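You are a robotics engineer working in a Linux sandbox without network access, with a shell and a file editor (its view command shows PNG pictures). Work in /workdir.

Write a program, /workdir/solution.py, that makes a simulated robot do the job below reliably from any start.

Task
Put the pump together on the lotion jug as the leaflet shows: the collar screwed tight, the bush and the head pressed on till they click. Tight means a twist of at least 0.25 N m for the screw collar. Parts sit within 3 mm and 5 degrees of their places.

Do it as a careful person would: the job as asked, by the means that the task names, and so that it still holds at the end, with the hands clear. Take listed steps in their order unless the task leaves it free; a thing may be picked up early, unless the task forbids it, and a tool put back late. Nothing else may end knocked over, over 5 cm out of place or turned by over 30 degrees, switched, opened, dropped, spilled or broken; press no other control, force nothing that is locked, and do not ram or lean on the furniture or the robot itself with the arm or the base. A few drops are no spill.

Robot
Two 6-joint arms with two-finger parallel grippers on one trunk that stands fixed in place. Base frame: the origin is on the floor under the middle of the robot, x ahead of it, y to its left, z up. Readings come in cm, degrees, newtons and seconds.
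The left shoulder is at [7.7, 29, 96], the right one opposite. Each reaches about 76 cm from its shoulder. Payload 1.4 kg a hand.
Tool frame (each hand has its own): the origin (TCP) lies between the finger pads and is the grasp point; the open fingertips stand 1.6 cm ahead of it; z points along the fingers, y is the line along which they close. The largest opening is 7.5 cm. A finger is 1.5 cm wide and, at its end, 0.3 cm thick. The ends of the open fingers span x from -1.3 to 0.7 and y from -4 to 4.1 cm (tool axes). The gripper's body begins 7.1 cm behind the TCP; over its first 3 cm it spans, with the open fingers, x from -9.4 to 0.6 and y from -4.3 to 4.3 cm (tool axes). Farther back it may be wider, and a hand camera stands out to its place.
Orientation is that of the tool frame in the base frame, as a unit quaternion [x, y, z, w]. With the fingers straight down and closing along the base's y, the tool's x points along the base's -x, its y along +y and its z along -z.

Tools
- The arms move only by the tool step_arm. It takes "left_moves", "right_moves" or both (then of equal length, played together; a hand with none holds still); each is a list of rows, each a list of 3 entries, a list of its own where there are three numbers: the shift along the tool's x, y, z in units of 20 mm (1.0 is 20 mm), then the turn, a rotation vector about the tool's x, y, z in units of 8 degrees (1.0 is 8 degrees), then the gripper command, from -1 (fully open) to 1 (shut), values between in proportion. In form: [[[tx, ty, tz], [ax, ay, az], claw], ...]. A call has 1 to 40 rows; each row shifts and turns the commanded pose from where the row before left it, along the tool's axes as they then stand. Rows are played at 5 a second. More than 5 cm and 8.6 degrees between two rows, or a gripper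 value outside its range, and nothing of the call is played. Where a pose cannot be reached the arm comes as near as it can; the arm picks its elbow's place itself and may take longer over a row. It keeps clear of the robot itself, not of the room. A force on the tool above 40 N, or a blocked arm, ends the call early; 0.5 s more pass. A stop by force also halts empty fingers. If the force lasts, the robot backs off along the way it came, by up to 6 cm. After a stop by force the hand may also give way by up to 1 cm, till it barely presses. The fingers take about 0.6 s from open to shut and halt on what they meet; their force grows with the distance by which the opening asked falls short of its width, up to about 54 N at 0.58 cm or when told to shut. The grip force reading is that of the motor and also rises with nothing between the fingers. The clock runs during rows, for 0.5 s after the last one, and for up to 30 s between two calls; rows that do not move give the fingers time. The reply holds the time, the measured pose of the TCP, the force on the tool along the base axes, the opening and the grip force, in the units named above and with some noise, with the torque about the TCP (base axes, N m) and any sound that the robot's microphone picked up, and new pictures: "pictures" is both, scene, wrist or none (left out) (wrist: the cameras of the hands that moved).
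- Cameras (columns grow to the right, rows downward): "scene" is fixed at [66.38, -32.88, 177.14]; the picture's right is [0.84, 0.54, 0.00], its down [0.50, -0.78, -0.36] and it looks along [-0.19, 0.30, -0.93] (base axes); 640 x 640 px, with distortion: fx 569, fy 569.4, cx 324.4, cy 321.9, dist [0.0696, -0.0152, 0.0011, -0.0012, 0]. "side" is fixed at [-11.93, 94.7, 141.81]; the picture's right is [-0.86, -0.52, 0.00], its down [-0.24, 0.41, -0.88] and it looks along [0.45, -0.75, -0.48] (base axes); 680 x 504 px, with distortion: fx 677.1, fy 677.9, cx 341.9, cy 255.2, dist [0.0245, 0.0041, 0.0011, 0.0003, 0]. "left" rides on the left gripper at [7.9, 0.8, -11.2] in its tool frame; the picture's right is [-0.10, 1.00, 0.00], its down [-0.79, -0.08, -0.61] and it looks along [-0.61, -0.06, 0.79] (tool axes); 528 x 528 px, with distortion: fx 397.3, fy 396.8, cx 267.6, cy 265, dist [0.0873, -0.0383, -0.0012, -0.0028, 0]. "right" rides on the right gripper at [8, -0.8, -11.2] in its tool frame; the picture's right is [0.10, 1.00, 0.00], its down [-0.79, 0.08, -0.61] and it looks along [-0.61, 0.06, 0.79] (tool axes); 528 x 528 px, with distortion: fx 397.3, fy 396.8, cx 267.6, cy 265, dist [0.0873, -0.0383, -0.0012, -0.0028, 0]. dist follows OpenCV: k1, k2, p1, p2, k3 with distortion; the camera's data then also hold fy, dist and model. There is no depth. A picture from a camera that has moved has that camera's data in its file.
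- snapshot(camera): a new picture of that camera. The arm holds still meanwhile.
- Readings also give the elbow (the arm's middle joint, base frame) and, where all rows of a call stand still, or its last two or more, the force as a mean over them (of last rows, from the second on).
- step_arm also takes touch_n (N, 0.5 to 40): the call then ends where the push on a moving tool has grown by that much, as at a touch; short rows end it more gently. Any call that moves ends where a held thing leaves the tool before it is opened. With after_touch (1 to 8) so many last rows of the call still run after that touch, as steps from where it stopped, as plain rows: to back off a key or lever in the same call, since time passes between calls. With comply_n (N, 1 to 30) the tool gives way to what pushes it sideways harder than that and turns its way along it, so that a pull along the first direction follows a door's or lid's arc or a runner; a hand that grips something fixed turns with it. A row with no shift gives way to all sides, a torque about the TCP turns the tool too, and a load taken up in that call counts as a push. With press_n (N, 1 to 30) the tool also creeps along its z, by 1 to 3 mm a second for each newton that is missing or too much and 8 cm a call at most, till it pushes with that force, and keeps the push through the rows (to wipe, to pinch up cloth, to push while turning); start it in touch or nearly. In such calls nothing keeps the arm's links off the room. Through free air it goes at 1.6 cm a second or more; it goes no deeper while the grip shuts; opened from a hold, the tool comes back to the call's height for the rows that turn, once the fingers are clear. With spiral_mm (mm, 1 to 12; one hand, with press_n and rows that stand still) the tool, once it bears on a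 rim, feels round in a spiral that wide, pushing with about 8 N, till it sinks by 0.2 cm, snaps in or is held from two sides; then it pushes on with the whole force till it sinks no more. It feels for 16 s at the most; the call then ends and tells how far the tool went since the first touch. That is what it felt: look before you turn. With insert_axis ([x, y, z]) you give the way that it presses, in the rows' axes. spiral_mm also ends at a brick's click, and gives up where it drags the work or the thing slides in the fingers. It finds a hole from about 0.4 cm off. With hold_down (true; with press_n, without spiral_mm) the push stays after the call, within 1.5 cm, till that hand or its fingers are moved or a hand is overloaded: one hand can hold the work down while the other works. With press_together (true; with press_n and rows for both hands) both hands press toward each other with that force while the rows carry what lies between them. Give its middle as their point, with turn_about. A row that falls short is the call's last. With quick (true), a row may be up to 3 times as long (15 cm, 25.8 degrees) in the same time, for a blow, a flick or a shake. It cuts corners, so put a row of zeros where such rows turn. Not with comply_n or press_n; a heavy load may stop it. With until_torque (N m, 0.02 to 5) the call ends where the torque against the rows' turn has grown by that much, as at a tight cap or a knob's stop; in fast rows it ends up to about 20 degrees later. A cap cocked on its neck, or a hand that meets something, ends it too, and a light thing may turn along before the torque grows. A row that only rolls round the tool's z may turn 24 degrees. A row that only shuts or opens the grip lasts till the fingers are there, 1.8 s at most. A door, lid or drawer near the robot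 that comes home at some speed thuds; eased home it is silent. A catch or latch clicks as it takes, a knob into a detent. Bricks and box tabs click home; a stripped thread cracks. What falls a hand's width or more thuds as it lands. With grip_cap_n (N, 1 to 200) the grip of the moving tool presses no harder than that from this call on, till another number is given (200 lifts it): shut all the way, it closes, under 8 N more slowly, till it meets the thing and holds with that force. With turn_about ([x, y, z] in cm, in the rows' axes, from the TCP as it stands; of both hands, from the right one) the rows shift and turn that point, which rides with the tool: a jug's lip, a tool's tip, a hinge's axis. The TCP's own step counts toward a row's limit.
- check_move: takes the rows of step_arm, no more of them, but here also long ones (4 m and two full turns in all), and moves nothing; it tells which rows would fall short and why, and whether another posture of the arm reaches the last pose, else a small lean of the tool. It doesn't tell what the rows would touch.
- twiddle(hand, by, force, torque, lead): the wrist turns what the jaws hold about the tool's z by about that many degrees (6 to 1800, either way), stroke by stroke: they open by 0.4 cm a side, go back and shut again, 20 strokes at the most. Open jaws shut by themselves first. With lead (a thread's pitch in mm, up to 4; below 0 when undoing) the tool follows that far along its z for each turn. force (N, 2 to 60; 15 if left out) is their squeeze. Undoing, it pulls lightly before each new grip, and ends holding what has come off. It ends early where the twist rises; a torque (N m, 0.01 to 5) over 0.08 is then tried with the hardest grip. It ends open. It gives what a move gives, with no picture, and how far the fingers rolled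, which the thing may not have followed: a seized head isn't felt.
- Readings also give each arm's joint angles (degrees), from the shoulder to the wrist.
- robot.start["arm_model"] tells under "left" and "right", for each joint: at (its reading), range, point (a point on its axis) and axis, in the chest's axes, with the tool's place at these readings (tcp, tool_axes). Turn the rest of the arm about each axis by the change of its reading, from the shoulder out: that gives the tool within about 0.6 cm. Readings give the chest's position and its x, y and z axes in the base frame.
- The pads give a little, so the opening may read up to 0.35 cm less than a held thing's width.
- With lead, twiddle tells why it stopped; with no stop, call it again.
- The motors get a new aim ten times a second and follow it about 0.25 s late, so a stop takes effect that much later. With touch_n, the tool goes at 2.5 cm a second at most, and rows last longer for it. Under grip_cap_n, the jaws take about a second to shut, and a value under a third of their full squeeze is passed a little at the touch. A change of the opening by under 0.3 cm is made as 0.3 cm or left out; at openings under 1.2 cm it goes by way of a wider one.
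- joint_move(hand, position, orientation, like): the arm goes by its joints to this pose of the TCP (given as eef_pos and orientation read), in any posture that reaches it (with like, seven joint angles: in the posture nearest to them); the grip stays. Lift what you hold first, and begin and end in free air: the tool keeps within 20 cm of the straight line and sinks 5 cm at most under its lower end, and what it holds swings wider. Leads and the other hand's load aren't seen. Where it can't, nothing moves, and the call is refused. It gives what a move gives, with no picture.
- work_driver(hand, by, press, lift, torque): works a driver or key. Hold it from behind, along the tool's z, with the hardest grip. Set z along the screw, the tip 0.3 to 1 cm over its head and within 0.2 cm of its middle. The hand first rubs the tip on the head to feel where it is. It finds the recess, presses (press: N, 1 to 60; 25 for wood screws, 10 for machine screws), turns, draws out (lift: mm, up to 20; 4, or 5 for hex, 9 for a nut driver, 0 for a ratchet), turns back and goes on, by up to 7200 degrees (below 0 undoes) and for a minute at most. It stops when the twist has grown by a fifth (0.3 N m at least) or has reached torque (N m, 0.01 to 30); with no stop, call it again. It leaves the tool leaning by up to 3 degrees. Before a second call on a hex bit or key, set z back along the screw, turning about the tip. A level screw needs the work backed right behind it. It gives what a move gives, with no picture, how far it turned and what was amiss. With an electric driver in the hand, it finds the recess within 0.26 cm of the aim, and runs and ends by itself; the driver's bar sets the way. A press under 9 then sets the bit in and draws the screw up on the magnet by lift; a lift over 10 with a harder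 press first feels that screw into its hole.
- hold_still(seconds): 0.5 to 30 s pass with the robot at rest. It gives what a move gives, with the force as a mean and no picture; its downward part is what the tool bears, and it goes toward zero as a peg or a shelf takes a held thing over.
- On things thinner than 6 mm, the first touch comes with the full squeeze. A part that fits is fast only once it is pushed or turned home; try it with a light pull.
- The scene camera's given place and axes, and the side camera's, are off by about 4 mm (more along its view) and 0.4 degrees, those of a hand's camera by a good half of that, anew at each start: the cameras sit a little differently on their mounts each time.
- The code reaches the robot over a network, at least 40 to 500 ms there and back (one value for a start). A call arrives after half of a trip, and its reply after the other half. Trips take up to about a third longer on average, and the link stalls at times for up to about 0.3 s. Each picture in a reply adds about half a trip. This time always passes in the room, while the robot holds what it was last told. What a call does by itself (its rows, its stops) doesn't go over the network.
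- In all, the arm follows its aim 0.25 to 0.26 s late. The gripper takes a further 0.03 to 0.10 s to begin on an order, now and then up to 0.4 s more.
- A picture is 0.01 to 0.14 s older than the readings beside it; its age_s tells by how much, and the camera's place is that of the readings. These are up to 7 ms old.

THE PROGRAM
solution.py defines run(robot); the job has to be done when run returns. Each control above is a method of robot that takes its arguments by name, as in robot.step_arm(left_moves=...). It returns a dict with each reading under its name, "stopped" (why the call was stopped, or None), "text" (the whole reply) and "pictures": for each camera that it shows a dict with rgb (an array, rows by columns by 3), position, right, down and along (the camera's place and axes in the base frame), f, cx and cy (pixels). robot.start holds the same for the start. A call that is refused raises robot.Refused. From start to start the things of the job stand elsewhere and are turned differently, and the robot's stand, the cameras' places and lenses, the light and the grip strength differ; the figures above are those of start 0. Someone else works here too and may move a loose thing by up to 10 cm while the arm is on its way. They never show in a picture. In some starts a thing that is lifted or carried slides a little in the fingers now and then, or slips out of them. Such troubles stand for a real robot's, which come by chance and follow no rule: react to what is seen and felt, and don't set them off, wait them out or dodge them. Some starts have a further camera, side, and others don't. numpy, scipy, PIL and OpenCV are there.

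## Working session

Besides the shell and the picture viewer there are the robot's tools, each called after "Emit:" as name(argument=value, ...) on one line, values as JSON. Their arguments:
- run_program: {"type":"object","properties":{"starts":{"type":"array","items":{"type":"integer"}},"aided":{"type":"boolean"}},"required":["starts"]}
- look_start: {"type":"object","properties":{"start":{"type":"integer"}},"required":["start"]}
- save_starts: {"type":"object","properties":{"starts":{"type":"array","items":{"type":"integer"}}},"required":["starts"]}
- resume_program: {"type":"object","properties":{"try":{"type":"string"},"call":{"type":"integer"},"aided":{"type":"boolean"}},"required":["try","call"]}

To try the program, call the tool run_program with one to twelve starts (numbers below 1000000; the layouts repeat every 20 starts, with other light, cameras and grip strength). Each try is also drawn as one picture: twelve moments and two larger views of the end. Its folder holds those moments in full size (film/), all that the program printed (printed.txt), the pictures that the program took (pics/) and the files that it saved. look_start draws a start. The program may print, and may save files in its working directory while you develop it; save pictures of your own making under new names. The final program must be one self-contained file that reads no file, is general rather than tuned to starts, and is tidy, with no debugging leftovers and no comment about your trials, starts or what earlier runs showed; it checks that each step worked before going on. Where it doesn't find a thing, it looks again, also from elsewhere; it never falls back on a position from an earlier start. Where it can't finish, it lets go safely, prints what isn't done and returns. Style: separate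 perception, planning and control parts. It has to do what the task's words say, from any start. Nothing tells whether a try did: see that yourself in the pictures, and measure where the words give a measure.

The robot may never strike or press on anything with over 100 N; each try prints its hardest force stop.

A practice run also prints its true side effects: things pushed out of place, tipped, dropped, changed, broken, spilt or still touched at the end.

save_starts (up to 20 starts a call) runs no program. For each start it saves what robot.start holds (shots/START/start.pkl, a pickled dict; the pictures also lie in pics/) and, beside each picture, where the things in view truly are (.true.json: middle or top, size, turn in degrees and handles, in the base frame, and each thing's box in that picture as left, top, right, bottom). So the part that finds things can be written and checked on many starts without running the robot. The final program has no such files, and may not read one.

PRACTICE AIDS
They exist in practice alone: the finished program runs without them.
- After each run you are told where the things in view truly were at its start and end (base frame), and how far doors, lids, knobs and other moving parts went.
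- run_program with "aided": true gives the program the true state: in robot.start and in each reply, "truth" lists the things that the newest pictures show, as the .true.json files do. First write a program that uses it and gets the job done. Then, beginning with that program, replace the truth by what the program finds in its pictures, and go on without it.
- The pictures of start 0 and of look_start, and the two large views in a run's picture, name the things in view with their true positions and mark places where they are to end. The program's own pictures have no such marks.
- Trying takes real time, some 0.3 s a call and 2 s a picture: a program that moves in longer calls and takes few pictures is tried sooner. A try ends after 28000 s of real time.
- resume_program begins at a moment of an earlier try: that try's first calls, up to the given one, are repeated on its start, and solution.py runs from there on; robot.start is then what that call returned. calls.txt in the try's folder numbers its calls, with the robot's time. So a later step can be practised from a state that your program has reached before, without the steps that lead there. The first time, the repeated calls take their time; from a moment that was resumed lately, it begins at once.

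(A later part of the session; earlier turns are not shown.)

```bash
cd /workdir; python build.py; cat src/_head.py src/t_task.py
```

```text
2693 lines
from contextlib import suppress
from dataclasses import dataclass
from functools import cache, cached_property
from itertools import product

import cv2
import numpy as np
from scipy.spatial import ConvexHull
from scipy.spatial.transform import Rotation
# ======================================================================================
# The job 2: taking, carrying and fitting parts
# ======================================================================================

PECKS = ((-0.03, 0), (-0.2, 0), (0.16, 0), (0.08, 0.12), (0.08, -0.12), (-0.1, 0.2), (-0.1, -0.2))   # outward, across


def take(cell, name, transfer):
    """Brings the fingers round a loose part, looking on the way, shuts them on it and lifts it."""
    scene, arm, planned = cell.scene, cell.arms[transfer.hand], cell.scene.pose(name)

    def grasp():
        return like(name, scene.pose(name), planned) @ inv(planned) @ transfer.take.tool

    def sighted(afresh):
        view, seen = observe(cell, arm.hand)
        support = view.supports.get(name, 0)
        if afresh and support < (0.55 if shiny(name) else 0.65) and find_part(view, name, beat=support + 0.08):
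            seen[name] = True
        shift, turn = difference(name, scene.pose(name), planned)
        if seen[name] is False:
            scene.lose(name)
            raise Setback(f"the {name} is not where it was")
        if shift > 0.7 or turn > 8:
            raise Setback(f"the {name} does not lie as it seemed to")
        return bool(seen[name])

    cell.park(other(arm.hand))
    arm.go_to(backed(grasp(), APPROACH), transfer.take.opening)
    found = sighted(afresh=True)
    arm.glide(backed(grasp(), 1.8))
    if not sighted(afresh=not found) and not found:
        scene.lose(name)
        raise Setback(f"the {name} cannot be made out")
    arm.glide(grasp(), 0.2)
    sighted(afresh=False)
    if size(gap(arm.tool, grasp())[:3]) > 0.15:
        arm.glide(grasp(), 0.2)
    log("grasp error", gap(arm.tool, grasp()) * [1, 1, 1, 57, 57, 57])  #dev
    arm.shut(PARTS[name].squeeze)
    log("opening", arm.opening, transfer.hold.width)  #dev
    if not (arm.opening > 0.15 if transfer.hold.makeshift else arm.grips(transfer.hold.width)):
        raise Setback(f"the fingers did not shut on the {name}")
    scene.sounds.clear()
    scene.belief.attach(name, arm.hand)
    if transfer.hold.makeshift:
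        scene.belief.loosen(name, doubts(name, 0.3, 15))
    else:
        meant, aligned = inv(transfer.take.tool) @ planned, not (PARTS[name].wall or PARTS[name].form == "ball")
        scene.belief.loosen(name, doubts(name, 0.15, 3))
        scene.belief.constrain(arm.hand, name, lambda pose: (pose - meant)[1, 2:], (DEG if aligned else 9, 0.06))
    lift_clear(cell, arm, name)
    check_hold(cell, arm, name)


def lift_clear(cell, arm, name):
    """Lifts a held part off the table, or off the jug and all that is on it."""
    scene = cell.scene
    on_jug = size((scene.pose(name) - scene.pose("jug"))[:2, 3]) < 4
    rise = clear_height(scene, name) - height_over_seat(scene, name) if on_jug else TABLE + 3.3 - lowest(name, scene.pose(name))
    if rise > 0.3:
        arm.glide(lifted(arm.tool, rise))


def check_hold(cell, arm, name, strict=True):
    """Sees how the part lies in the fingers now. Gives what the picture shows to be there."""
    scene = cell.scene
    scene.belief.loosen(name, scene.slack(name) / 100 + doubts(name, 0.02, 0.3))
    view, seen = observe(cell, arm.hand)
    if not seen[name]:
        scene.belief.loosen(name, 2 * scene.slack(name))
        seen[name] = view.measure(name)
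    if not arm.holding() or strict and seen[name] is False:
        raise Setback(f"the {name} is not in the fingers as it was")
    return seen


def tool_for(scene, name, pose, near):
    """The pose of the tool, close to the one given, that brings the part that it holds to a pose."""
    held = scene.belief.poses[name]
    return like(name, pose, near @ held) @ inv(held)


def set_down(cell, name, transfer):
    """Lays a held part on the table."""
    scene, arm, pose = cell.scene, cell.arms[transfer.hand], lifted(transfer.target.pose, transfer.leave.height)
    cell.park(other(arm.hand))
    arm.go_to(tool_for(scene, name, lifted(pose, 3.0), transfer.leave.tool))
    check_hold(cell, arm, name, strict=False)
    arm.glide(tool_for(scene, name, lifted(pose, 1.0), arm.tool), 0.3)
    check_hold(cell, arm, name, strict=False)
    arm.lower(tool_for(scene, name, lifted(pose, 0.05), arm.tool))
    arm.open(transfer.leave.opening)
    scene.belief.attach(name, None)
    scene.belief.loosen(name, doubts(name, 0.25 + transfer.leave.height, 4))
    arm.back_off()
    observe(cell, arm.hand)


def line_up(cell, arm, name, height):
    """Comes down to a height over the seat, again and again, until both cameras see the part on the axis."""
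    scene, bias = cell.scene, np.zeros(3)
    for attempt in range(5):
        for extra, pace in ((1.0, 0.3), (0.0, 0.2)):
            arm.glide(frame(bias) @ tool_for(scene, name, lifted(seat_pose(scene, name), height + extra), arm.tool), pace)
        sights = check_hold(cell, arm, name), observe(cell, other(arm.hand))[1]
        if not any(seen[thing] for seen in sights for thing in ("jug", PARTS[name].onto)):
            raise Setback("the jug cannot be made out")
        off, turn = miss(scene, name), difference(name, scene.pose(name), seat_pose(scene, name))[1]
        log("miss", off, "turn", turn, "height", height_over_seat(scene, name) - height)  #dev
        if size(off) < PARTS[name].play * (1 + 0.25 * attempt) and turn < 2 + 0.5 * attempt:
            return
        bias += 0.5 * np.clip(off, -0.2, 0.2) * (attempt > 0)
    raise Setback(f"the {name} does not line up")


def bring_down(cell, arm, name, height):
    """Lowers a part that is lined up. Where it lands on the rim, it is tried again a little to this side or that."""
    scene, part, start = cell.scene, PARTS[name], arm.tool
    outward, probe = spin(heading(start[:3, 3] - arm.model.chain.base)), max(height, part.safe - 0.7)

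    def at(level, shift):
        return frame(apply(outward, [*shift, 0])) @ tool_for(scene, name, lifted(seat_pose(scene, name), level), start)

    for attempt, shift in enumerate(PECKS):
        if attempt:
            arm.glide(at(part.meets + 1.0, shift), 0.3)
        arm.lower(at(probe, shift))
        log("down", attempt, miss(scene, name), height_over_seat(scene, name), "probe", probe)  #dev
        if height_over_seat(scene, name) < part.safe:
            if probe > height + 0.1:
                arm.lower(at(height, shift))
            break
    scene.jolt()
    check_hold(cell, arm, name)
    log("down at", height_over_seat(scene, name), "for", height)  #dev
    if height_over_seat(scene, name) > part.safe + 0.1:
        raise Setback(f"the {name} met something on its way down")


def put_on(cell, name, transfer):
    """Carries a held part over the jug, lines it up, lowers it and lets go."""
    scene, arm, part, leave = cell.scene, cell.arms[transfer.hand], PARTS[name], transfer.leave
    last = max(part.meets + 0.35, leave.height)
    high, low = (tool_for(scene, name, lifted(seat_pose(scene, name), height), leave.tool)
                 for height in (max(clear_height(scene, name), last + 1.5), leave.height))
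    take_stations(cell, arm.hand, [high, low, backed(low, APPROACH)], mouth(scene, name))
    scene.belief.loosen(name, scene.slack(name) / 12)
    check_hold(cell, arm, name)
    observe(cell, other(arm.hand))
    line_up(cell, arm, name, last)
    if last > leave.height:
        bring_down(cell, arm, name, max(leave.height, part.waits - 0.15))
    if leave.height < part.waits:
        arm.shut(FIRMEST)
        arm.press_till_click(scene.pose(name)[:3, 3], height_over_seat(scene, name))
    let_go(cell, arm, name, leave.opening)


def let_go(cell, arm, name, opening):
    """Opens the fingers over the jug, draws them back, and sees where the part has come to rest."""
    scene = cell.scene
    height = height_over_seat(scene, name)
    arm.open(opening)
    scene.lose(name)
    scene.jolt()
    arm.back_off()
    views = [observe(cell, hand)[0] for hand in HANDS]
    if not see_on_jug(scene, views, name, height, yaws=[0]):
        if "snap" in scene.sounds or PARTS[name].sunk and "thud" not in scene.sounds:
            enter_seated(scene, name)


def check_rest(scene, name):
    """Sees to it that a part on the jug rests as it should; if not, it counts as loose again."""
    part, height = PARTS[name], height_over_seat(scene, name)
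    turn = difference(name, scene.pose(name), seat_pose(scene, name))[1]
    log("rests", name, "height", height, "miss", miss(scene, name), "turn", turn)  #dev
    if part.form != "ball" and (height > part.waits + 0.45 or size(miss(scene, name)) > 0.45
                                or turn > (3.8 if part.form == "keyed" else 8)):
        scene.belief.attach(name, None)
        raise Setback(f"the {name} does not sit right")


def press_home(cell, name):
    """Presses a part down with the fingertips until it clicks."""
    scene, spot, opening = cell.scene, np.array([0.6, 0, FINGERTIP]), PARTS[name].pressed_at

    def top():
        return apply(scene.pose(name), [0, 0, SHAPES[name].corners[:, 2].max()])

    def over(height):
        return frame(top() + height * UP, turn) @ frame(-spot)

    wide = opening and opening + 1.2
    hand, turn = plan_reach(scene, name, top(), spot, wide)
    arm = cell.arms[hand]
    take_stations(cell, hand, [backed(over(0.4), APPROACH), over(0)], top(), wide)
    for back, pace in ((1.2, 0.5), (0.0, 0.2)):
        observe(cell, hand)
        arm.glide(backed(over(0.4), back), pace)
    for each in HANDS:
        observe(cell, each)
    log("press error", gap(arm.tool, over(0.4))[:3])  #dev
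    if size(gap(arm.tool, over(0.4))[:2]) > 0.12:
        arm.glide(over(0.3), 0.2)
    arm.open(opening)
    start = arm.tool
    arm.press_till_click(top(), apply(start, spot)[2] - top()[2] + PARTS[name].waits)
    arm.glide(lifted(start, 0.5), 0.3)
    arm.open(wide)
    scene.jolt()
    scene.belief.loosen(name, doubts(name, (0, 0, PARTS[name].waits), 1.5))
    arm.back_off()
    for each in HANDS:
        observe(cell, each)
    log("pressed", scene.sounds, height_over_seat(scene, name))  #dev
    if scene.clicks_due:
        raise Setback(f"the {name} has not clicked")


def screw_tight(cell, name):
    """Screws the collar down stroke by stroke, and then pulls it tight."""
    scene, spot, stroke, width = cell.scene, np.array([0, 0, 0.6]), 80 * DEG, PARTS[name].grips[0][1]

    def middle():
        return scene.pose(name)[:3, 3]

    def grip():
        return frame(middle() + 0.3 * UP, turn) @ frame(-spot)

    def arc(angle, drop=0.0):
        shares = np.linspace(0, 1, int(abs(angle) / (3 * DEG)) + 2)[1:]
        return [lifted(frame(middle()) @ spin(angle * share) @ frame(-middle()) @ arm.tool, -drop * share) for share in shares]

    hand, turn = plan_reach(scene, name, middle() - 0.4 * UP, spot, width + 1.6, stroke)
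    arm, jams = cell.arms[hand], 0
    swept = [frame(middle()) @ spin(-stroke * share) @ frame(-middle()) @ grip() for share in (0, 0.5, 1)]
    take_stations(cell, hand, [backed(grip(), APPROACH), *swept], middle(), width + 1.6)
    observe(cell, hand)
    for _ in range(20):
        arm.glide(grip(), 0.3)
        for each in HANDS:
            observe(cell, each)
        height = height_over_seat(scene, name)
        if size(gap(arm.tool, grip())[:3]) > 0.15:
            arm.glide(grip(), 0.2)
        arm.shut(FIRMEST)
        if not arm.grips(width):
            raise Setback(f"the fingers did not shut on the {name}")
        stopped = arm.trace(arc(-stroke, 0.16), until_torque=0.3)["stopped"]
        log("stroke", height, bool(stopped), "tilt", tilt(scene.pose(name)) / DEG)  #dev
        tight = stopped and height < 0.3 and any(arm.twist(arc(-degrees * DEG)) > TIGHT for degrees in np.arange(1.5, 8, 0.75))
        if stopped and height >= 0.3:
            jams += 1
            arm.trace(arc(turn_onto(UP, arm.tool[:3, 1], turn[:, 1]) + 20 * DEG * (jams > 1)), until_torque=0.6)
        if stopped:
            arm.relax()
        arm.open(width + 1.6)
        scene.jolt()
        scene.belief.loosen(name, doubts(name, 0.08, 0.5))
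        if tight or jams > 3:
            break
        arm.follow(arm.waypoints(arc(turn_onto(UP, arm.tool[:3, 1], turn[:, 1]))))
    arm.back_off(APPROACH + 1)
    if not tight:
        raise Setback(f"the {name} does not come tight")


# ======================================================================================
# The job 3: the steps in their order, and what to do when one fails
# ======================================================================================

TIGHT = 0.48        # N m as read, which includes the wrist's friction


def recover(cell):
    """After a setback: notes what has left the fingers, and draws the hands back from what they were at."""
    scene = cell.scene
    for arm in cell.arms.values():
        with suppress(Setback):
            arm.relax()
            name = scene.held_by(arm.hand)
            if name and arm.holding() and "snap" not in scene.sounds:
                lift_clear(cell, arm, name)
                continue
            if name:
                scene.lose(name)
            if arm.claw == 1.0:
                arm.open(min(arm.opening + 1.2, WIDEST))
            if Room(scene, arm.hand).clearance(arm.tool, arm.opening) < 2.0 or name:
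                arm.back_off()


def finish(cell, name):
    """Makes fast a part that rests on the jug. One that has clicked is never pulled off again."""
    if "snap" not in cell.scene.sounds:
        check_rest(cell.scene, name)
    if PARTS[name].pressed_at is not None and cell.scene.clicks_due:
        press_home(cell, name)
    elif name == "collar":
        screw_tight(cell, name)


def move_part(cell, name, transfer):
    """Carries out the next piece of a transfer, and remembers where it went wrong if it does."""
    loose = cell.scene.is_loose(name)
    try:
        (take if loose else put_on if isinstance(transfer.target, OnJug) else set_down)(cell, name, transfer)
    except Setback:
        cell.scene.mishaps.append((transfer.hand, (transfer.take if loose else transfer.leave).tool))
        raise


def fit_part(cell, name):
    """Takes a part from wherever it is to its place, one step at a time."""
    scene, patience, relays = cell.scene, 3, 0
    scene.mishaps.clear()
    scene.sounds.clear()
    scene.clicks_due += PARTS[name].pressed_at is not None
    for _ in range(30):
        try:
            if not scene.knows(name):
                search(cell, name)
            elif name in scene.assembly():
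                return finish(cell, name)
            else:
                transfer = plan_move(scene, name, scene.is_loose(name) or patience > 0 or PARTS[name].form == "ball", relays)
                log(name, describe(transfer))  #dev
                if transfer.hand is None:
                    raise Impasse(f"there is no way to handle the {name} as it lies")
                patience = 3 * (not transfer.hold.makeshift) if scene.is_loose(name) else patience - 1
                move_part(cell, name, transfer)
                relays += scene.is_loose(name)
        except Setback as setback:
            print(f"{name}: {setback}")
            log("SETBACK", name, setback)  #dev
            recover(cell)
    raise Impasse(f"the {name} would not go into place")


def stand_down(cell):
    """Lays down what is held, and takes both hands away."""
    recover(cell)
    for hand, arm in cell.arms.items():
        with suppress(Setback):
            if name := cell.scene.held_by(hand):
                transfer = plan_move(cell.scene, name, direct=False)
                if transfer.hand:
                    set_down(cell, name, transfer)
    for hand in HANDS:
        with suppress(Setback):
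            cell.park(hand)


def run(robot):
    cell, left_to_do = Cell(robot), list(PARTS)
    try:
        survey(cell)
        for name in PARTS:
            fit_part(cell, name)
            left_to_do.remove(name)
    except (Setback, Impasse) as trouble:
        print(f"Giving up: {trouble}.")
    stand_down(cell)
    print("Not fitted: " + ", ".join(left_to_do) if left_to_do else "The pump is together.")
```

```bash
cd /workdir; cat src/p_control.py src/s_looking.py
```

```text
# ======================================================================================
# Control: moving an arm and working its gripper
# ======================================================================================

PARKS = ((28, 45, 100), (12, 58, 104))      # places for the left hand; the right hand's are opposite
FIRMEST = 54.0                              # N of grip


class Setback(Exception):
    """A move or a check has failed, and the step has to be taken up afresh."""


class Impasse(Exception):
    """The job cannot go on."""


class Arm:
    """One arm. Its rows lead each joint by as much as friction holds that joint back."""

    DEAD_BAND = np.array([0.16, 0.25, 0.22, 0.45, 0.42, 0.56]) * DEG
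    STIFFNESS = np.array([270, 270, 310, 12.7, 12.7, 9.0])      # N m per radian

    def __init__(self, robot, scene, hand):
        self.robot, self.scene, self.hand, self.model = robot, scene, hand, scene.arms[hand]
        self.aim, self.claw, self.gripped = self.model.q, -1.0, 0.0

    @property
    def tool(self):
        return self.scene.pose(self.hand)

    @property
    def opening(self):
        return self.scene.openings[self.hand]

    def still(self, count):
        return [[[0.0] * 3, [0.0] * 3, self.claw]] * count

    def play(self, rows, blocked=False, **options):
        for first in range(0, len(rows), 40):
            try:
                reply = self.robot.step_arm(**{self.hand + "_moves": rows[first:first + 40]}, pictures="none", **options)
            except self.robot.Refused as refusal:
                raise Setback(f"a move was refused: {refusal}") from refusal
            self.scene.note(reply)
            if "hand out of reach" in reply["text"] and not blocked:
                self.aim = self.model.q
                raise Setback("the arm has fallen short of a pose")
            if reply["stopped"]:
                break
        if reply["stopped"]:
            self.aim = self.model.q
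        return reply

    def rows_to(self, aim):
        """Rows that take the aim of the joints straight to a new one."""
        chain, rows = self.model.chain, []
        whole = gap(chain.pose(self.aim), chain.pose(aim))
        for following in np.linspace(self.aim, aim, int(max(size(whole[:3]) / 3.5, size(whole[3:]) / (7 * DEG))) + 2)[1:]:
            change, self.aim = inv(chain.pose(self.aim)) @ chain.pose(following), following
            rows.append([(change[:3, 3] / 2).tolist(), (rot_vector(change) / (8 * DEG)).tolist(), self.claw])
        return rows

    def rows(self, waypoints):
        """Rows that take the joints through the waypoints."""
        chain, q, rows = self.model.chain, self.model.q, []
        lead = self.aim - q
        for waypoint in waypoints:
            step = np.abs(chain.jacobian(q) * (waypoint - q))
            whole = gap(chain.pose(q), chain.pose(waypoint))
            count = max(np.linalg.norm(whole[:3]) / 2.5, np.linalg.norm(whole[3:]) / (5 * DEG), step[3:].max() / (4 * DEG))
            for following in np.linspace(q, waypoint, int(count) + 2)[1:]:
                pull = np.minimum(1, np.abs(following - q) / (0.25 * self.DEAD_BAND))
                lead = lead + pull * (np.sign(following - q) * self.DEAD_BAND - lead)
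                rows += self.rows_to(following + lead)
                q = following
        return rows

    def waypoints(self, poses):
        q, room = self.model.solve(np.array([self.tool, *poses]))
        if room[1:].min() < min(room[0], 0) - 2 * DEG:
            raise Setback("a pose is out of reach")
        return q[1:] - q[0] + self.model.q

    def line(self, goal, pace):
        """Poses along a straight line to the goal, a pace apart."""
        step = gap(self.tool, goal)
        count = int(max(np.linalg.norm(step[:3]), 15 * np.linalg.norm(step[3:])) / pace) + 1
        return [nudge(self.tool, step * (k + 1) / count) for k in range(count)]

    def trace(self, poses, **options):
        """Moves through the poses, where meeting something is to be expected."""
        return self.play(self.rows(self.waypoints(poses)) + self.still(2), **options)

    def follow(self, waypoints):
        reply = self.play(self.rows(waypoints) + self.still(2))
        if reply["stopped"]:
            raise Setback(reply["stopped"])
        miss = waypoints[-1] - self.model.q
        self.aim = self.model.q + np.clip(self.aim - self.model.q - 0.3 * miss, -1.4 * self.DEAD_BAND, 1.4 * self.DEAD_BAND)

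    def glide(self, goal, pace=0.5):
        self.follow(self.waypoints(self.line(goal, pace)))

    def back_off(self, distance=APPROACH):
        """Draws the hand back along its fingers, as far as the arm can."""
        poses = np.array([self.tool, *self.line(backed(self.tool, distance), 0.5)])
        room = self.model.solve(poses)[1]
        poses = poses[np.cumsum(room < min(room[0], 0) - DEG) == 0]
        self.follow(self.waypoints(poses))

    def lower(self, goal):
        """Goes slowly down toward the goal. Tells whether a touch has stopped it."""
        return bool(self.trace(self.line(goal, 0.2), touch_n=10)["stopped"])

    def withdraw(self):
        """Backs off until the empty fingers, open or shut, are clear of everything."""
        room = Room(self.scene, self.hand)
        for _ in range(0 if self.scene.held_by(self.hand) else 3):
            if min(room.clearance(self.tool, width) for width in (0, self.opening)) < 1.5:
                self.back_off(3.0)

    def press_till_click(self, point, travel):
        """Goes down by the travel and presses on a point, harder each time, and then takes the push off.

        Each joint is aimed as far past its place as the push bends it, so that the push is straight down.
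        """
        self.trace(self.line(lifted(self.tool, -travel), 0.2))
        home, (_, points, axes) = self.aim, self.model.chain.links(self.model.q)
        give = np.sum(np.cross(point - points, -UP) * axes, 1) / 100 / self.STIFFNESS
        for force in range(6, 35, 4):
            if not self.scene.clicks_due or self.play(self.rows_to(home + force * give) + self.still(2))["stopped"]:
                break
        self.play(self.rows_to(home) + self.still(2))

    def twist(self, poses):
        """Strives for the poses from where the tool is. Gives the torque about the upright that resists."""
        torque = self.trace(poses, blocked=True)[self.hand + "_ft_torque"][2]
        log("twist", torque)  #dev
        return torque

    def relax(self):
        """Stops striving for a pose that the arm is kept from."""
        self.play(self.rows_to(self.model.q) + self.still(2), blocked=True)

    def travel(self, goal):
        """Goes to these joint angles by a free route."""
        if np.abs(goal - self.model.q).max() > 1.5 * DEG:
            self.withdraw()
            self.follow(plan_route(self.scene, self.hand, goal))

    def go_to(self, tool, opening=None):
        q, room = self.model.solve(tool)
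        if room < -2 * DEG:
            raise Setback("a pose is out of reach")
        if opening is not None:
            self.withdraw()
            self.open(opening)
        self.travel(q)

    def open(self, opening=WIDEST):
        self.claw = float(np.clip(1 - 2 * opening / WIDEST, -1, 1))
        self.play(self.still(3))

    def shut(self, squeeze):
        self.claw = 1.0
        self.play(self.still(6), grip_cap_n=squeeze)
        self.gripped = self.opening

    def grips(self, width):
        return max(width - 0.5, 0.4 * width) < self.opening < width + 0.3

    def holding(self):
        return self.opening > max(self.gripped - 0.6, 0.45 * self.gripped)


class Cell:
    """The robot with its arms and cameras, and the scene as it knows it."""

    def __init__(self, robot):
        self.robot, self.scene = robot, Scene(robot.start)
        self.arms = {hand: Arm(robot, self.scene, hand) for hand in HANDS}

    def look(self, source):
        return View(self.scene, source, self.robot.snapshot(camera=source)["pictures"][source])

    def park(self, hand, spot=PARKS[0]):
        arm = self.arms[hand]
        spot = np.multiply(spot, [1, SIDES[HANDS.index(hand)], 1])
        if size(arm.tool[:3, 3] - spot) > 3:
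            arm.go_to(frame(spot) @ pointing(0.45 * heading(spot - arm.model.chain.base), 10 * DEG))
# ======================================================================================
# The job 1: looking
# ======================================================================================

def observe(cell, hand):
    """Brings the scene up to date from a hand's camera. Gives the view, and what it found to be there or gone."""
    scene, view = cell.scene, cell.look(hand)
    if hand not in scene.registered and not view.register():
        raise Setback(f"the {hand} camera does not make out the workplace")
    scene.registered.add(hand)
    seen = view.study(scene.things())
    furniture = [seen[name] for name in FURNITURE]
    if False in furniture:
        jug = scene.pose("jug")
        find_workplace(cell.look("scene"))
        if size(gap(jug, scene.pose("jug"))[:3]) > 1.0:
            raise Setback("the jug has been moved")
        if furniture.count(False) > max(1, furniture.count(True)):
            scene.belief.distrust(hand)
            scene.registered.remove(hand)
            raise Setback(f"the {hand} camera has lost its bearings")
    for name, there in seen.items():
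        if there is False and scene.is_loose(name) and find_part(view, name):
            seen[name] = True
    return view, seen


def look_at(cell, hand, point, distance, lean=10, swing=0):
    """Takes a hand's camera to where it sees the point, and enters the missing parts that it shows."""
    cell.park(other(hand))
    goal = plan_view(cell.scene, hand, point, distance, lean, swing)
    if goal is None:
        return None
    cell.arms[hand].travel(goal)
    view = observe(cell, hand)[0]
    for name in PARTS:
        if not cell.scene.knows(name):
            find_part(view, name)
    return view


def overviews(cell):
    """Views of the whole table: from the fixed cameras with the arms here or there, then from the hands."""
    for spot in PARKS:
        for hand in HANDS:
            cell.park(hand, spot)
        for source in cell.scene.fixed_cameras:
            yield cell.look(source)
    for hand, side in zip(HANDS, SIDES):
        cell.arms[hand].go_to(frame([34, 16 * side, 112]) @ pointing(-20 * side * DEG, 0))
        yield cell.look(hand)
        cell.park(hand)


def survey(cell):
    """Finds the furniture, ties both hands' cameras to it, and looks over the boards."""
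    scene = cell.scene
    for hand in HANDS:
        for spot in PARKS:
            cell.park(hand, spot)
            if cell.look(hand).calibrate():
                break
    if not any(find_workplace(view) for view in overviews(cell)):
        raise Setback("the jug, its holder, the leaflet and the boards were not all found")
    for hand, name in zip(HANDS, BOARDS):
        jug, middle = apply(scene.pose("jug"), [0, 0, -2]), scene.pose(name)[:3, 3]
        for point, distance, lean in ((jug, 26, 15), (middle + [8, 0, 0], 30, 10), (middle - [7, 0, 0], 30, 0)):
            with suppress(Setback):
                look_at(cell, hand, point, distance, lean)
    for name in PARTS:
        if not scene.knows(name):
            search_table(cell, name)


def places_to_search(cell, name):
    """Where a part was last seen, where the fixed cameras show its colour, and then all the table."""
    scene = cell.scene
    if name in scene.last_seen:
        yield np.r_[scene.last_seen[name][:2], TABLE + 1]
    for hand in HANDS:
        cell.park(hand)
    for source in scene.fixed_cameras:
        yield from likely_spots(cell.look(source), name)[:4]
    grid = table_grid((scene.front_edge() + 8, 82), (-56, 57), 16, 1.0).reshape(-1, 3)
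    yield from sorted(grid, key=lambda point: (point[1] < 0, point[0], point[1]))


def nearer_hand(scene, point):
    return HANDS[int(point[1] < scene.pose("jug")[1, 3] * 0.5)]


def search_table(cell, name, swing=0):
    for point in places_to_search(cell, name):
        with suppress(Setback):
            look_at(cell, nearer_hand(cell.scene, point), point, 27, swing=swing)
        if cell.scene.knows(name):
            return True
    return False


def search(cell, name):
    """Finds a part whose place is not known: on the jug if it was last seen there, else on the table."""
    scene, neck = cell.scene, cell.scene.pose("jug")[:3, 3]
    off_axis = size((scene.last_seen[name] - neck)[:2]) if name in scene.last_seen else np.inf
    for hand in HANDS if off_axis < 3 else ():
        view = look_at(cell, hand, neck + 2 * UP, 18, 20)
        if view and see_on_jug(scene, [view], name, clear_height(scene, name)):
            return
    for swing in (0, 50, -50):
        if search_table(cell, name, swing):
            return
        if PARTS[name].sunk and off_axis < 1.2:
            return enter_seated(scene, name)
    raise Impasse(f"the {name} is nowhere to be seen")


def see_on_jug(scene, views, name, highest, yaws=range(0, 360, 20)):
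    """Looks for a part on the jug's axis, up to a height over its seat. One that has sunk out of sight is not found."""
    part, seat = PARTS[name], seat_pose(scene, name)
    if part.form == "ball":
        if not part.sunk and any(shows_at(view, name, mouth(scene, name)) for view in views):
            enter_seated(scene, name)
        return scene.knows(name)
    seats = [seat @ spin(yaw * DEG) for yaw in yaws] if part.form == "keyed" else [seat]
    heights = {0.0, *np.arange(part.waits, highest + 0.5, 0.5)}
    if find_on_jug(views, name, [lifted(pose, height) for pose in seats for height in heights]) and part.sunk:
        if apply(scene.pose(name), part.shape.corners)[:, 2].max() < mouth(scene, name)[2] + 1.0:
            enter_seated(scene, name)
    return scene.knows(name)


def enter_seated(scene, name):
    scene.belief.put(name, inv(scene.pose("jug")) @ seat_pose(scene, name), doubts(name, 0.1, 2, rolled=True), "jug")


def take_stations(cell, hand, tools, point, opening=None):
    """Brings a hand to the first of the poses, and the other to where it sees the point, clear of all of them."""
    scene, arm = cell.scene, cell.arms[hand]
    cell.park(other(hand))
    arm.go_to(tools[0], opening)
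    busy = np.vstack([bulk(scene, hand, q, arm.opening + 1) for q in arm.model.solve(np.array(tools))[0]])
    goal = plan_view(scene, other(hand), point, 17, other_bulk=busy)
    if goal is not None:
        cell.arms[other(hand)].travel(goal)
```

```bash
cd /workdir; head -c 29000 src/m_planner.py
```

```text
# ======================================================================================
# Planning: clearance, routes, grasps and viewpoints
# ======================================================================================

BITES = ((-0.2, 0.0), (-0.1, 0.45), (0.0, 0.8), (0.15, 1.05))       # x and z of the spot on the pads
TIP_BITES = ((0.35, 1.2), (0.5, 1.3))
STEEPEST_CANT = 0.85            # sine of the angle by which one finger may be above the other
APPROACH = 5.0                  # how far back along the fingers a reach begins
CRUISE = 9.5                    # height over the table at which the hands travel, above any loose part
DEAREST, DETOUR = 9.0, 1.5      # the highest cost of a transfer, and the cost of laying a part down between two
DROPS = (0.0, 0.3, 0.6, 1.0)    # heights from which a part may be let go where the fingers stand out under it
LEVERS = np.array([55, 55, 45, 25, 20, 12])     # how far the hand may be from each joint
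FLIP = spin(np.pi, (1, 0, 0))


def thinned(points, spacing):
    return points[np.unique(np.round(points / spacing), axis=0, return_index=True)[1]]


def finger_points(shape):
    points = np.vstack([shape.corners, shape.edges[shape.creased, 0], shape.skin[:, 0]])
    near_tip = points[:, 2] > -1.5
    return np.vstack([shape.corners, thinned(points[near_tip], 0.45), thinned(points[~near_tip], 1.2)])


FINGER_POINTS = [finger_points(shape) for shape in FINGERS]
PALM_POINTS = thinned(np.vstack([PALM.edges[:, 0], PALM.skin[:, 0]]), 2.0)
CAMERA_POINTS = np.vstack([CAMERA_BODY.corners, CAMERA_BODY.edges[:, 0]])
PAD_CORNERS = np.array([(0.67, 0, 1.46), (-0.41, 0, 1.46), (-1.55, 0, 0.3), (-6.8, 0, -6.1)])
BODY_CORNERS = np.array([(x, y * side, z) for x, y, z in ((9.6, 0.8, -11.2), (-9.5, 5.6, -4.8)) for side in SIDES])


def pad_points(opening):
    return np.vstack([points + [0, side * opening / 2, 0] for points, side in zip(FINGER_POINTS, SIDES)])


def bulk(scene, hand, q, opening):
    """Balls, as rows of x, y, z and radius, that cover an arm as the robot does in keeping its arms apart."""
    tool, joints, _ = scene.arms[hand].chain.links(q)
    limbs = [(*point, 6.0) for a, b in zip(joints[1:3], joints[2:4]) for point in np.linspace(a, b, 5)[1:]]
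    half = opening / 2
    balls = np.array([(-0.3, half, 0, 1.6), (-2, half + 0.5, -3.2, 2.8), (-4.4, 2, -8, 5.8)])
    balls = np.vstack([balls, balls * [1, -1, 1, 1], (-4.4, 0, -14, 5), (*scene.mounts[hand][:3, 3], 3.5)])
    balls[:, :3] = apply(tool, balls[:, :3])
    return np.vstack([limbs, (*joints[4], 6.5), balls])


class Room:
    """What one hand has to keep clear of: the things, and the other arm as it is or as it is going to be."""

    def __init__(self, scene, hand, without=(), other_bulk=None):
        self.scene, self.hand, self.other_bulk = scene, hand, other_bulk
        if other_bulk is None:
            self.other_bulk = bulk(scene, other(hand), scene.arms[other(hand)].q, scene.openings[other(hand)])
        self.solids = [(solid, inv(pose), apply(pose, solid.centre))
                       for shape, pose in scene.solids([*without, scene.held_by(hand)]) for solid in shape.solids]
        self.body = np.vstack([PALM_POINTS, apply(scene.mounts[hand], CAMERA_POINTS)])

    def arm_gap(self, q):
        mine, others = bulk(self.scene, self.hand, q, self.scene.openings[self.hand]), self.other_bulk
        return float((np.linalg.norm(mine[:, None, :3] - others[:, :3], axis=2) - mine[:, 3:] - others[:, 3]).min())

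    def distance(self, points, enough=3.0):
        nearest = min(enough, points[:, 2].min() - TABLE)
        low, high = points.min(0), points.max(0)
        for solid, back, centre in self.solids:
            if np.linalg.norm(centre - np.clip(centre, low, high)) < solid.radius + nearest:
                near = points[np.sum((points - centre) ** 2, 1) < (solid.radius + max(nearest, 0)) ** 2]
                if len(near):
                    nearest = min(nearest, solid.distance(apply(back, near)).min())
        return float(nearest)

    def clearance(self, tools, opening, load=np.zeros((0, 3)), enough=3.0):
        """The least gap around the hand, and what it carries, at these poses of the tool."""
        front = np.vstack([pad_points(opening), load])
        for tool in np.reshape(tools, (-1, 4, 4)):
            enough = self.distance(apply(tool, front), enough)
            enough = self.distance(apply(tool, self.body), enough + 0.3) - 0.3
        return enough


def plan_route(scene, hand, goal):
    """Joint waypoints to the goal: straight if that is free, else with the arm lifted between."""
    arm, room, held = scene.arms[hand], Room(scene, hand), scene.held_by(hand)
    load = apply(scene.belief.poses[held], thinned(SHAPES[held].skin[:, 0], 0.9)) if held else np.zeros((0, 3))

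    @cache
    def waypoint(end, lift):
        q = (arm.q, goal)[end] + np.array([0, -1, 0, 0.7, 0, 0]) * lift * DEG
        return np.clip(q, arm.chain.limits[0] + 2 * DEG, arm.chain.limits[1] - 2 * DEG) if lift else q

    @cache
    def free(a, b):
        """The least gap on a straight way, which is looked at the more closely the tighter it gets."""
        start, end, share, least = waypoint(*a), waypoint(*b), 0.0, np.inf
        length = np.abs(end - start) @ LEVERS + 1e-6
        while True:
            q = start + min(share, 1) * (end - start)
            tool = arm.pose_at(q)
            height = apply(tool, np.vstack([load, FINGERTIP * UP]))[:, 2].min() - TABLE
            clearance = min(room.clearance(tool, scene.openings[hand], load), room.arm_gap(q))
            least = min(least, clearance, 2.0 + 0.25 * (height - CRUISE) if a[0] != b[0] else np.inf)
            if share >= 1:
                return least
            share += 1.5 * max(clearance, 0.8) / length

    ends = [free((end, 0), (end, 0)) for end in (0, 1)]
    best = (-np.inf, None)
    for first, last in sorted(product((0, 5, 11, 19, 30), repeat=2), key=lambda lifts: sum(lifts) + max(lifts)):
        stops = [(0, 0), (0, first), (1, last), (1, 0)]
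        wanted = [0.7 * ends[0], min(2.0, 0.7 * ends[0] + first, 0.7 * ends[1] + last), 0.7 * ends[1]]
        spare = min(free(a, b) - min(want, want / 0.7) for a, b, want in zip(stops, stops[1:], wanted))
        if spare > best[0]:
            best = (spare, [waypoint(*stop) for stop in dict.fromkeys(stops)][1:])
        if spare > -0.02:
            break
    return best[1]


@dataclass
class Hold:
    """A way to hold a part: the tool in the part's frame, short of the part's own symmetry."""
    tool: np.ndarray
    width: float
    cost: float
    makeshift: bool = False


@cache
def holds(name):
    part, found = PARTS[name], []
    if part.form == "ball":
        return [Hold(frame([-x, 0, -z]), part.grips[0][1], 0.1 * z + 4 * max(x - 0.15, 0)) for x, z in BITES + TIP_BITES]
    arounds = range(-180, 180, 15) if part.form == "keyed" else [0]
    options = product(enumerate(part.grips), arounds, range(-150, 151, 10), BITES, {part.wall, -part.wall})
    for (rank, (height, width)), around, lean, (x, z), y in options:
        tool = frame([0, 0, height]) @ pointing(around * DEG, lean * DEG) @ frame([-x, y, -z])
        risk = max(min(abs(around), 180 - abs(around)) - part.sway, 0) / 15
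        if (risk <= 1 and part.shape.distance(apply(tool, pad_points(width + 0.3))).min() > 0.06
                and PALM.distance(apply(inv(tool), part.shape.corners)).min() > 0.3):
            found.append(Hold(tool, width, 0.4 * rank + 0.4 * z + 0.3 * abs(np.sin(around * DEG)) + 1.2 * risk))
    for side, around in product(SIDES, range(10)) if part.flange else ():
        height, radius, thickness = part.flange
        tool = spin(around * DEG) @ frame([0, 0, height]) @ spin(side * np.pi / 2, (1, 0, 0))
        found.append(Hold(backed(tool, FINGERTIP + radius), thickness, 1.8))
    return found


def makeshift_holds(name, pose):
    """Holds round the middle of a part from all sides, which leave it to settle between the fingers as it will."""
    shape, found = SHAPES[name], []
    for azimuth, lean, (x, z) in product(range(0, 360, 15), range(-50, 61, 10), BITES):
        tool = frame(shape.centre, pose[:3, :3].T) @ pointing(azimuth * DEG, lean * DEG) @ frame([-x, 0, -z])
        across = apply(inv(tool), shape.corners)[:, 1]
        if (width := np.ptp(across)) < WIDEST - 1.5:
            found.append(Hold(tool @ frame([0, across.min() + width / 2, 0]), width, z + 0.5 * width, makeshift=True))
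    return found


@cache
def symmetries(name):
    """The changes of a part's frame that leave it the same."""
    part, azimuths = PARTS[name], np.arange(0, 360, 10) * DEG
    if part.form == "ball":
        return np.array([spin(azimuth) @ spin(cant * DEG, (1, 0, 0)) @ pointing(0, lean * DEG)
                         for azimuth, cant, lean in product(azimuths, (0, 18, -18, 30, -30), range(0, 61, 10))])
    same = [spin(azimuth) for azimuth in azimuths] if part.form == "round" else [np.eye(4)]
    return np.array(same + [FLIP @ T for T in same if part.reversible])


def like(name, pose, reference):
    """Of the poses that leave a part the same, the one nearest to the reference."""
    part = PARTS[name]
    if part.form == "ball":
        return frame(pose[:3, 3], reference[:3, :3])
    if part.reversible and pose[:3, 2] @ reference[:3, 2] < 0:
        pose = pose @ FLIP
    if part.form == "round":
        return frame(pose[:3, 3], rot_between(reference[:3, 2], pose[:3, 2]) @ reference[:3, :3])
    return pose


def difference(name, pose, reference):
    """How far a part is from a reference pose, in cm and in degrees."""
    step = gap(like(name, pose, reference), reference)
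    return size(step[:3]), size(step[3:]) / DEG


def lifted(tools, height):
    return frame([0, 0, height]) @ tools


def backed(tools, distance):
    return tools @ frame([0, 0, -distance])


def lowest(name, pose):
    return apply(pose, SHAPES[name].corners)[:, 2].min()


def posture_cost(arm, tools, others):
    """How awkward the tool's poses are for the arm, given the other poses that go with each."""
    q, room = arm.solve(tools)
    for poses in others:
        room = np.minimum(room, arm.solve(poses)[1])
    cost = sum(weight * np.maximum(1 - room / (ample * DEG), 0) ** 2 for weight, ample in ((1.4, 14), (0.8, 30)))
    cost += 0.15 * q[..., 5] ** 2 + 0.5 * (q[..., 4] - np.pi / 2) ** 2 + 8.0 * tools[..., 2, 1] ** 2
    return np.where((room > 1.5 * DEG) & (np.abs(tools[..., 2, 1]) < STEEPEST_CANT), cost, np.inf)


def mishap_cost(scene, hand, tools):
    """The cost of trying much the same poses as have gone wrong before."""
    cost = np.zeros(len(tools))
    for failed in (tool for each, tool in scene.mishaps if each == hand):
        nearby = np.linalg.norm(tools[:, :3, 3] - failed[:3, 3], axis=1) < 5
        cost += nearby * (0.2 + 0.7 * np.exp(-2 * np.sum((tools - failed)[:, :3, :3] ** 2, (1, 2))))
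    return cost


def tightness_cost(clearance, wanted):
    return 1.5 * max(1 - clearance / wanted, 0) ** 2 + 12 * max(0.08 - clearance, 0)


@dataclass
class Stance:
    """Where the tool is as the fingers shut or open, and how wide they are to be when open."""
    tool: np.ndarray
    opening: float
    cost: float
    height: float = 0.0


class Site:
    """A place where a hand is to take or leave a part. Each hold has a rough cost there, until it is rated closely."""

    def __init__(self, scene, hand, name, pose, ways, heights=(0.0,)):
        self.scene, self.hand, self.name, self.pose, self.holds, self.heights = scene, hand, name, pose, ways, heights
        pose = frame(pose[:3, 3]) if PARTS[name].form == "ball" else pose
        self.tools = (pose @ symmetries(name))[None] @ np.array([hold.tool for hold in ways])[:, None]
        self.rough = np.full(self.tools.shape[:2], np.inf)
        likely = (self.tools[..., 2, 2] < 0.15) & (np.abs(self.tools[..., 2, 1]) < STEEPEST_CANT) & self.off_floor()
        tools = self.tools[likely]
        self.rough[likely] = self.rate_roughly(scene.arms[hand], tools) + mishap_cost(scene, hand, tools)
        self.costs, self.stances = self.rough.min(1), {}

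    @cached_property
    def room(self):
        return Room(self.scene, self.hand, [self.name])

    def off_floor(self):
        """Which of the poses keep the hand from digging into what is under the part."""
        rows, widths = self.tools[..., 2, :], np.array([[hold.width] for hold in self.holds])
        depth = [np.min(rows @ np.c_[corners, np.ones(len(corners))].T, -1) for corners in (PAD_CORNERS, BODY_CORNERS)]
        fingers = depth[0] - np.abs(rows[..., 1]) * (widths / 2 + 0.4)
        return np.minimum(fingers + 0.3 - self.scene.support(self.pose[:3, 3]), depth[1] - TABLE) > -self.heights[-1]

    def rate(self, index):
        """Finds the best stance for a hold."""
        best = Stance(None, 0, np.inf)
        for k in np.argsort(self.rough[index]):
            if self.rough[index, k] >= best.cost:
                break
            stance = self.rate_closely(self.tools[index, k], self.holds[index])
            stance.cost += self.rough[index, k]
            best = min(best, stance, key=lambda each: each.cost)
        self.stances[index], self.costs[index] = best, best.cost


class OnTable(Site):
    def rate_roughly(self, arm, tools):
        return posture_cost(arm, tools, [lifted(tools, 2.5), backed(tools, APPROACH)]) + 1.2 * (1 + tools[:, 2, 2])

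    def rate_closely(self, tool, hold):
        stances = []
        for height, (slack, cost) in product(self.heights, ((1.5, 0.0), (0.8, 0.5))):
            pose, opening = lifted(tool, height), min(hold.width + slack, WIDEST)
            clearance = self.room.clearance([pose, backed(pose, 1.5), backed(pose, APPROACH)], opening, enough=0.5)
            clearance = min(clearance, self.room.clearance(pose, hold.width, enough=0.5))
            stances.append(Stance(tool, opening, cost + 3 * height + tightness_cost(clearance, 0.45), height))
            if clearance > 0.25:
                break
        return min(stances, key=lambda stance: stance.cost)


class OnJug(Site):
    def __init__(self, scene, hand, name, ways):
        super().__init__(scene, hand, name, seat_pose(scene, name), ways, PARTS[name].let_go)

    def rate_roughly(self, arm, tools):
        low = lifted(tools, self.heights[0])
        cost = posture_cost(arm, low, [lifted(tools, clear_height(self.scene, self.name)), backed(low, APPROACH)])
        crossing = np.maximum(SIDES[HANDS.index(self.hand)] * tools[:, 1, 2], 0)
        seen_end_on = unit(tools[:, :3, :3] @ self.scene.mounts[self.hand][:3, 3])[:, 2] > np.cos(29 * DEG)
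        return cost + 1.5 * (np.arccos(-tools[:, 2, 2]) - 20 * DEG) ** 2 + 12 * crossing ** 2 + 1.5 * seen_end_on

    def rate_closely(self, tool, hold):
        stances, opening = [], min(hold.width + 1.0, WIDEST)
        for rank, height in enumerate(self.heights):
            pose = lifted(tool, height)
            clearance = min(self.room.clearance(pose, width, enough=0.3) for width in (hold.width, opening))
            stances.append(Stance(tool, opening, 0.25 * rank + tightness_cost(clearance, 0.25), height))
            if clearance > 0.2:
                break
        return min(stances, key=lambda stance: stance.cost)


class InHand:
    """Stands in for the site of a part that is held already."""

    def __init__(self, scene, hand, name):
        pose = scene.belief.poses[name]
        self.holds = [Hold(frame(-pose[:3, 3]) if PARTS[name].form == "ball" else inv(pose), scene.openings[hand] + 0.1, 0.0)]
        self.costs, self.stances = np.zeros(1), {0: Stance(None, 0, 0.0)}


@dataclass
class Transfer:
    """A hand's way with a part from one site to the next. The cost is that of all the way to the jug."""
    hand: str = None
    hold: Hold = None
    take: Stance = None
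    leave: Stance = None
    target: Site = None
    cost: float = np.inf


def likely_chain(legs):
    """The cost of the chain of transfers that seems cheapest, and for each leg its hand, hold, start and end."""
    onward = [(0.0, [])] * max(len(ends) for _, ends in legs[-1].values())
    for leg in reversed(legs):
        options = []
        for hand, (starts, ends) in leg.items():
            leaving = np.array([end.costs + cost for end, (cost, _) in zip(ends, onward)])
            costs = np.array([start.costs for start in starts]) + leaving.min(0) + [hold.cost for hold in starts[0].holds]
            ways = costs.argmin(1)
            options.append([(costs[k, way], [(hand, way, starts[k], ends[end]), *onward[end][1]])
                            for k, (way, end) in enumerate(zip(ways, leaving[:, ways].argmin(0)))])
        onward = [min(each, key=lambda option: option[0]) for each in zip(*options)]
    return onward[0]


def plan_chain(legs, detour, limit):
    """The first transfer of the cheapest chain, if that costs less than the limit.

    Each leg gives, for each hand that may do it, the sites where it may start and those where it may end.
    """
    while True:
        cost, chain = likely_chain(legs)
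        cost += detour * (len(legs) - 1)
        if cost >= limit:
            return Transfer()
        unrated = [(site, way) for _, way, *sites in chain for site in sites if way not in site.stances]
        if not unrated:
            hand, way, start, end = chain[0]
            return Transfer(hand, start.holds[way], start.stances[way], end.stances[way], end, cost)
        for site, way in unrated:
            site.rate(way)


def cheapest(options):
    return min(options, key=lambda option: option.cost)


def mouth(scene, name):
    """The middle of the top of the thing that centres a part."""
    onto = PARTS[name].onto
    return apply(scene.pose(onto), [0, 0, SHAPES[onto].corners[:, 2].max()])


def seat_pose(scene, name):
    """Where a part is to end: upright over the neck, its front toward the label."""
    pose = scene.pose("jug") @ frame([0, 0, PARTS[name].seat]) @ spin(np.pi)
    pose[:2, 3] = mouth(scene, name)[:2]
    return pose


def height_over_seat(scene, name):
    return scene.pose(name)[2, 3] - seat_pose(scene, name)[2, 3]


def miss(scene, name):
    """The level shift that brings a part's axis into the middle of the mouth that it has to pass."""
    pose, middle = like(name, scene.pose(name), np.eye(4)), mouth(scene, name)
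    return middle - pose[:3, 3] - pose[:3, 2] * (middle[2] - pose[2, 3]) / pose[2, 2]


def clear_height(scene, name):
    """How high over its seat a part has to be, to pass over all that is fitted."""
    top = max(apply(scene.pose(each), SHAPES[each].corners)[:, 2].max() for each in scene.assembly() if each != name)
    return max(top - lowest(name, seat_pose(scene, name)) + 1.5, PARTS[name].let_go[-1] + 1.0)


def free_spots(scene, name):
    """For each hand, a level spot with room all round and within easy reach."""
    grid = table_grid((scene.front_edge() + 9, 62), (-46, 46), 1.0).reshape(-1, 3)
    grid[:, 2] = scene.support(grid)
    room = np.full(len(grid), SHAPES[name].radius + 3.5)
    for thing in scene.things([name]):
        local = apply(inv(scene.pose(thing)), grid + [0, 0, 0.3])
        if thing in BOARDS:
            room = np.minimum(room, 2.0 + np.abs(np.abs(local[:, :2]).max(1) - 12.75))
        room = np.min([room] + [solid.distance(local) for solid in SHAPES[thing].solids[thing in BOARDS:]], axis=0)
    return [grid[np.argmax(room - 0.1 * np.linalg.norm(grid[:, :2] - [38, 20 * side], axis=1))] for side in SIDES]


def spare_places(scene, name):
    """The poses in which a part can be laid down for a while."""
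    others = scene.solids([name])
    for spot, rest in product(free_spots(scene, name), list(resting_poses(name))):
        points = apply(frame(spot) @ rest, SHAPES[name].corners) + [0, 0, 0.35]
        steady = np.ptp(points[:, 2]) < 8
        if steady and all(shape.distance(apply(inv(place), points)).min() > 0.3 for shape, place in others):
            yield frame(spot) @ rest


def stood_at(name, pose, spot):
    """A part turned as in the pose, with its origin over a spot and its lowest point at the spot's height."""
    pose = frame(spot, pose[:3, :3])
    return lifted(pose, spot[2] - lowest(name, pose))


class Logistics:
    """The ways of a part to the jug: straight there, or by way of one or two places on the table."""

    def __init__(self, scene, name, detour):
        self.scene, self.name, self.detour = scene, name, detour

    def sources(self, ways):
        scene, name = self.scene, self.name
        if holder := scene.belief.parents[name]:
            return {holder: InHand(scene, holder, name)}
        return {hand: OnTable(scene, hand, name, scene.pose(name), ways) for hand in HANDS}

    @cached_property
    def places(self):
        return list(spare_places(self.scene, self.name))

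    @cached_property
    def stops(self):
        return {hand: [OnTable(self.scene, hand, self.name, pose, holds(self.name)) for pose in self.places] for hand in HANDS}

    def landings(self):
        """The places as they are, and for a part that is a little askew, as it can be left to rock upright there."""
        name, pose = self.name, self.scene.pose(self.name)
        yield self.places
        if PARTS[name].form == "keyed" and 6 * DEG < tilt(pose) < 33 * DEG:
            askew = frame(R=rot_between(pose[2, :3], UP))
            yield [place if tilt(place) > DEG else stood_at(name, place @ askew, [*place[:2, 3], lowest(name, place)])
                   for place in self.places]

    def direct(self, sources):
        leg = {hand: ([source], [OnJug(self.scene, hand, self.name, source.holds)]) for hand, source in sources.items()}
        return plan_chain([leg], self.detour, DEAREST)

    def relay(self, sources, best):
        """A way by the table if there is one that is cheaper than the best so far, else that."""
        scene, name, stops = self.scene, self.name, self.stops
        between = {hand: (stops[hand], stops[hand]) for hand in HANDS}
        last = {hand: (stops[hand], [OnJug(scene, hand, name, holds(name))]) for hand in HANDS}
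        for places in filter(None, self.landings()):
            first = {hand: ([source], [OnTable(scene, hand, name, pose, source.holds, DROPS) for pose in places])
                     for hand, source in sources.items()}
            for legs in ([first, last], [first, between, last]):
                best = cheapest([best, plan_chain(legs, self.detour, min(best.cost, len(legs) * (DEAREST + self.detour)))])
        return best

    def anyhow(self, sources):
        """A way to put a held part down much as it hangs in the hand, to settle as it will."""
        (hand, source), scene, name, sites = *sources.items(), self.scene, self.name, []
        for spot, lean in product(free_spots(scene, name), (0, 15, 30, 45)):
            tool = pointing(heading(spot - scene.arms[hand].chain.base), lean * DEG)
            sites.append(OnTable(scene, hand, name, stood_at(name, tool @ scene.belief.poses[name], spot), source.holds, DROPS))
        return plan_chain([{hand: ([source], sites)}], self.detour, np.inf)


def plan_move(scene, name, direct=True, relays=0):
    """The next transfer of a part: onto the jug if that is easy enough, else to a better place on the table.

    The more relays there have been, the less is a further one worth.
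    """
    ways = Logistics(scene, name, DETOUR * (1 + relays))
    sources = ways.sources(holds(name))
    best = ways.direct(sources) if direct else Transfer()
    if best.cost > 5.0:
        best = ways.relay(sources, best)
    if scene.is_loose(name) and (best.hand is None or best.take.cost > DEAREST):
        best = ways.relay(ways.sources(makeshift_holds(name, scene.pose(name))), best)
    return best if best.hand or scene.is_loose(name) else ways.anyhow(sources)


def plan_reach(scene, name, point, spot, opening, sweep=0.0):
    """The hand, and the turn of its tool, that best brings a spot of the tool to a point over the jug.

    The tool has to be able to turn clockwise by the sweep from there.
    """
    best = (np.inf, None, None)
    for hand in HANDS:
        arm, room = scene.arms[hand], Room(scene, hand, [name])
        ahead = heading(point - arm.chain.base) + sweep / 2
        options = np.array(list(product(np.arange(-40, 41, 10), np.arange(10, 51, 5)))) * DEG
        tools = np.array([[frame(point) @ pointing(ahead + turn - part * sweep, lean) @ frame(-np.array(spot))
                           for part in (0, 0.5, 1)] for turn, lean in options])
        costs = posture_cost(arm, tools, [backed(tools, APPROACH)]).max(1) + 3 * options[:, 1] ** 2
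        for index in np.argsort(costs):
            if costs[index] < best[0]:
                cost = costs[index] + tightness_cost(room.clearance(tools[index], opening, enough=0.6), 0.6)
                best = (cost, hand, tools[index, 0, :3, :3]) if cost < best[0] else best
    return best[1:]


def plan_view(scene, hand, point, distance, lean=25, swing=0, other_bulk=None):
    """Joint angles from which the hand's camera has the point in the free part of its picture.

    The hand comes from its shoulder's side, swung round by so many degrees.
    """
    arm, room = scene.arms[hand], Room(scene, hand, other_bulk=other_bulk)
    azimuth = heading(point - arm.chain.base) + swing * DEG
    options = np.array(list(product(range(-90, 91, 10), range(-5, 61, 5), (1, 1.15, 1.35, 1.7, 2.2)))) * [DEG, DEG, distance]
    spot = scene.mounts[hand][:3, :3] @ unit([0, -0.3, 1])
    tools = np.array([frame(point) @ pointing(azimuth + turn, slant) @ frame(-scene.mounts[hand][:3, 3] - far * spot)
                      for turn, slant, far in options])
    costs = (posture_cost(arm, tools, []) + 3 * options[:, 0] ** 2 + 3 * (options[:, 1] - lean * DEG) ** 2
             + 2 * (options[:, 2] / distance - 1))
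    for index in np.argsort(costs)[:np.isfinite(costs).sum()]:
        q = arm.solve(tools[index])[0]
        if room.arm_gap(q) > 1.8 and room.clearance(tools[index], scene.openings[hand]) > 2.0:
            return q
    return None
```

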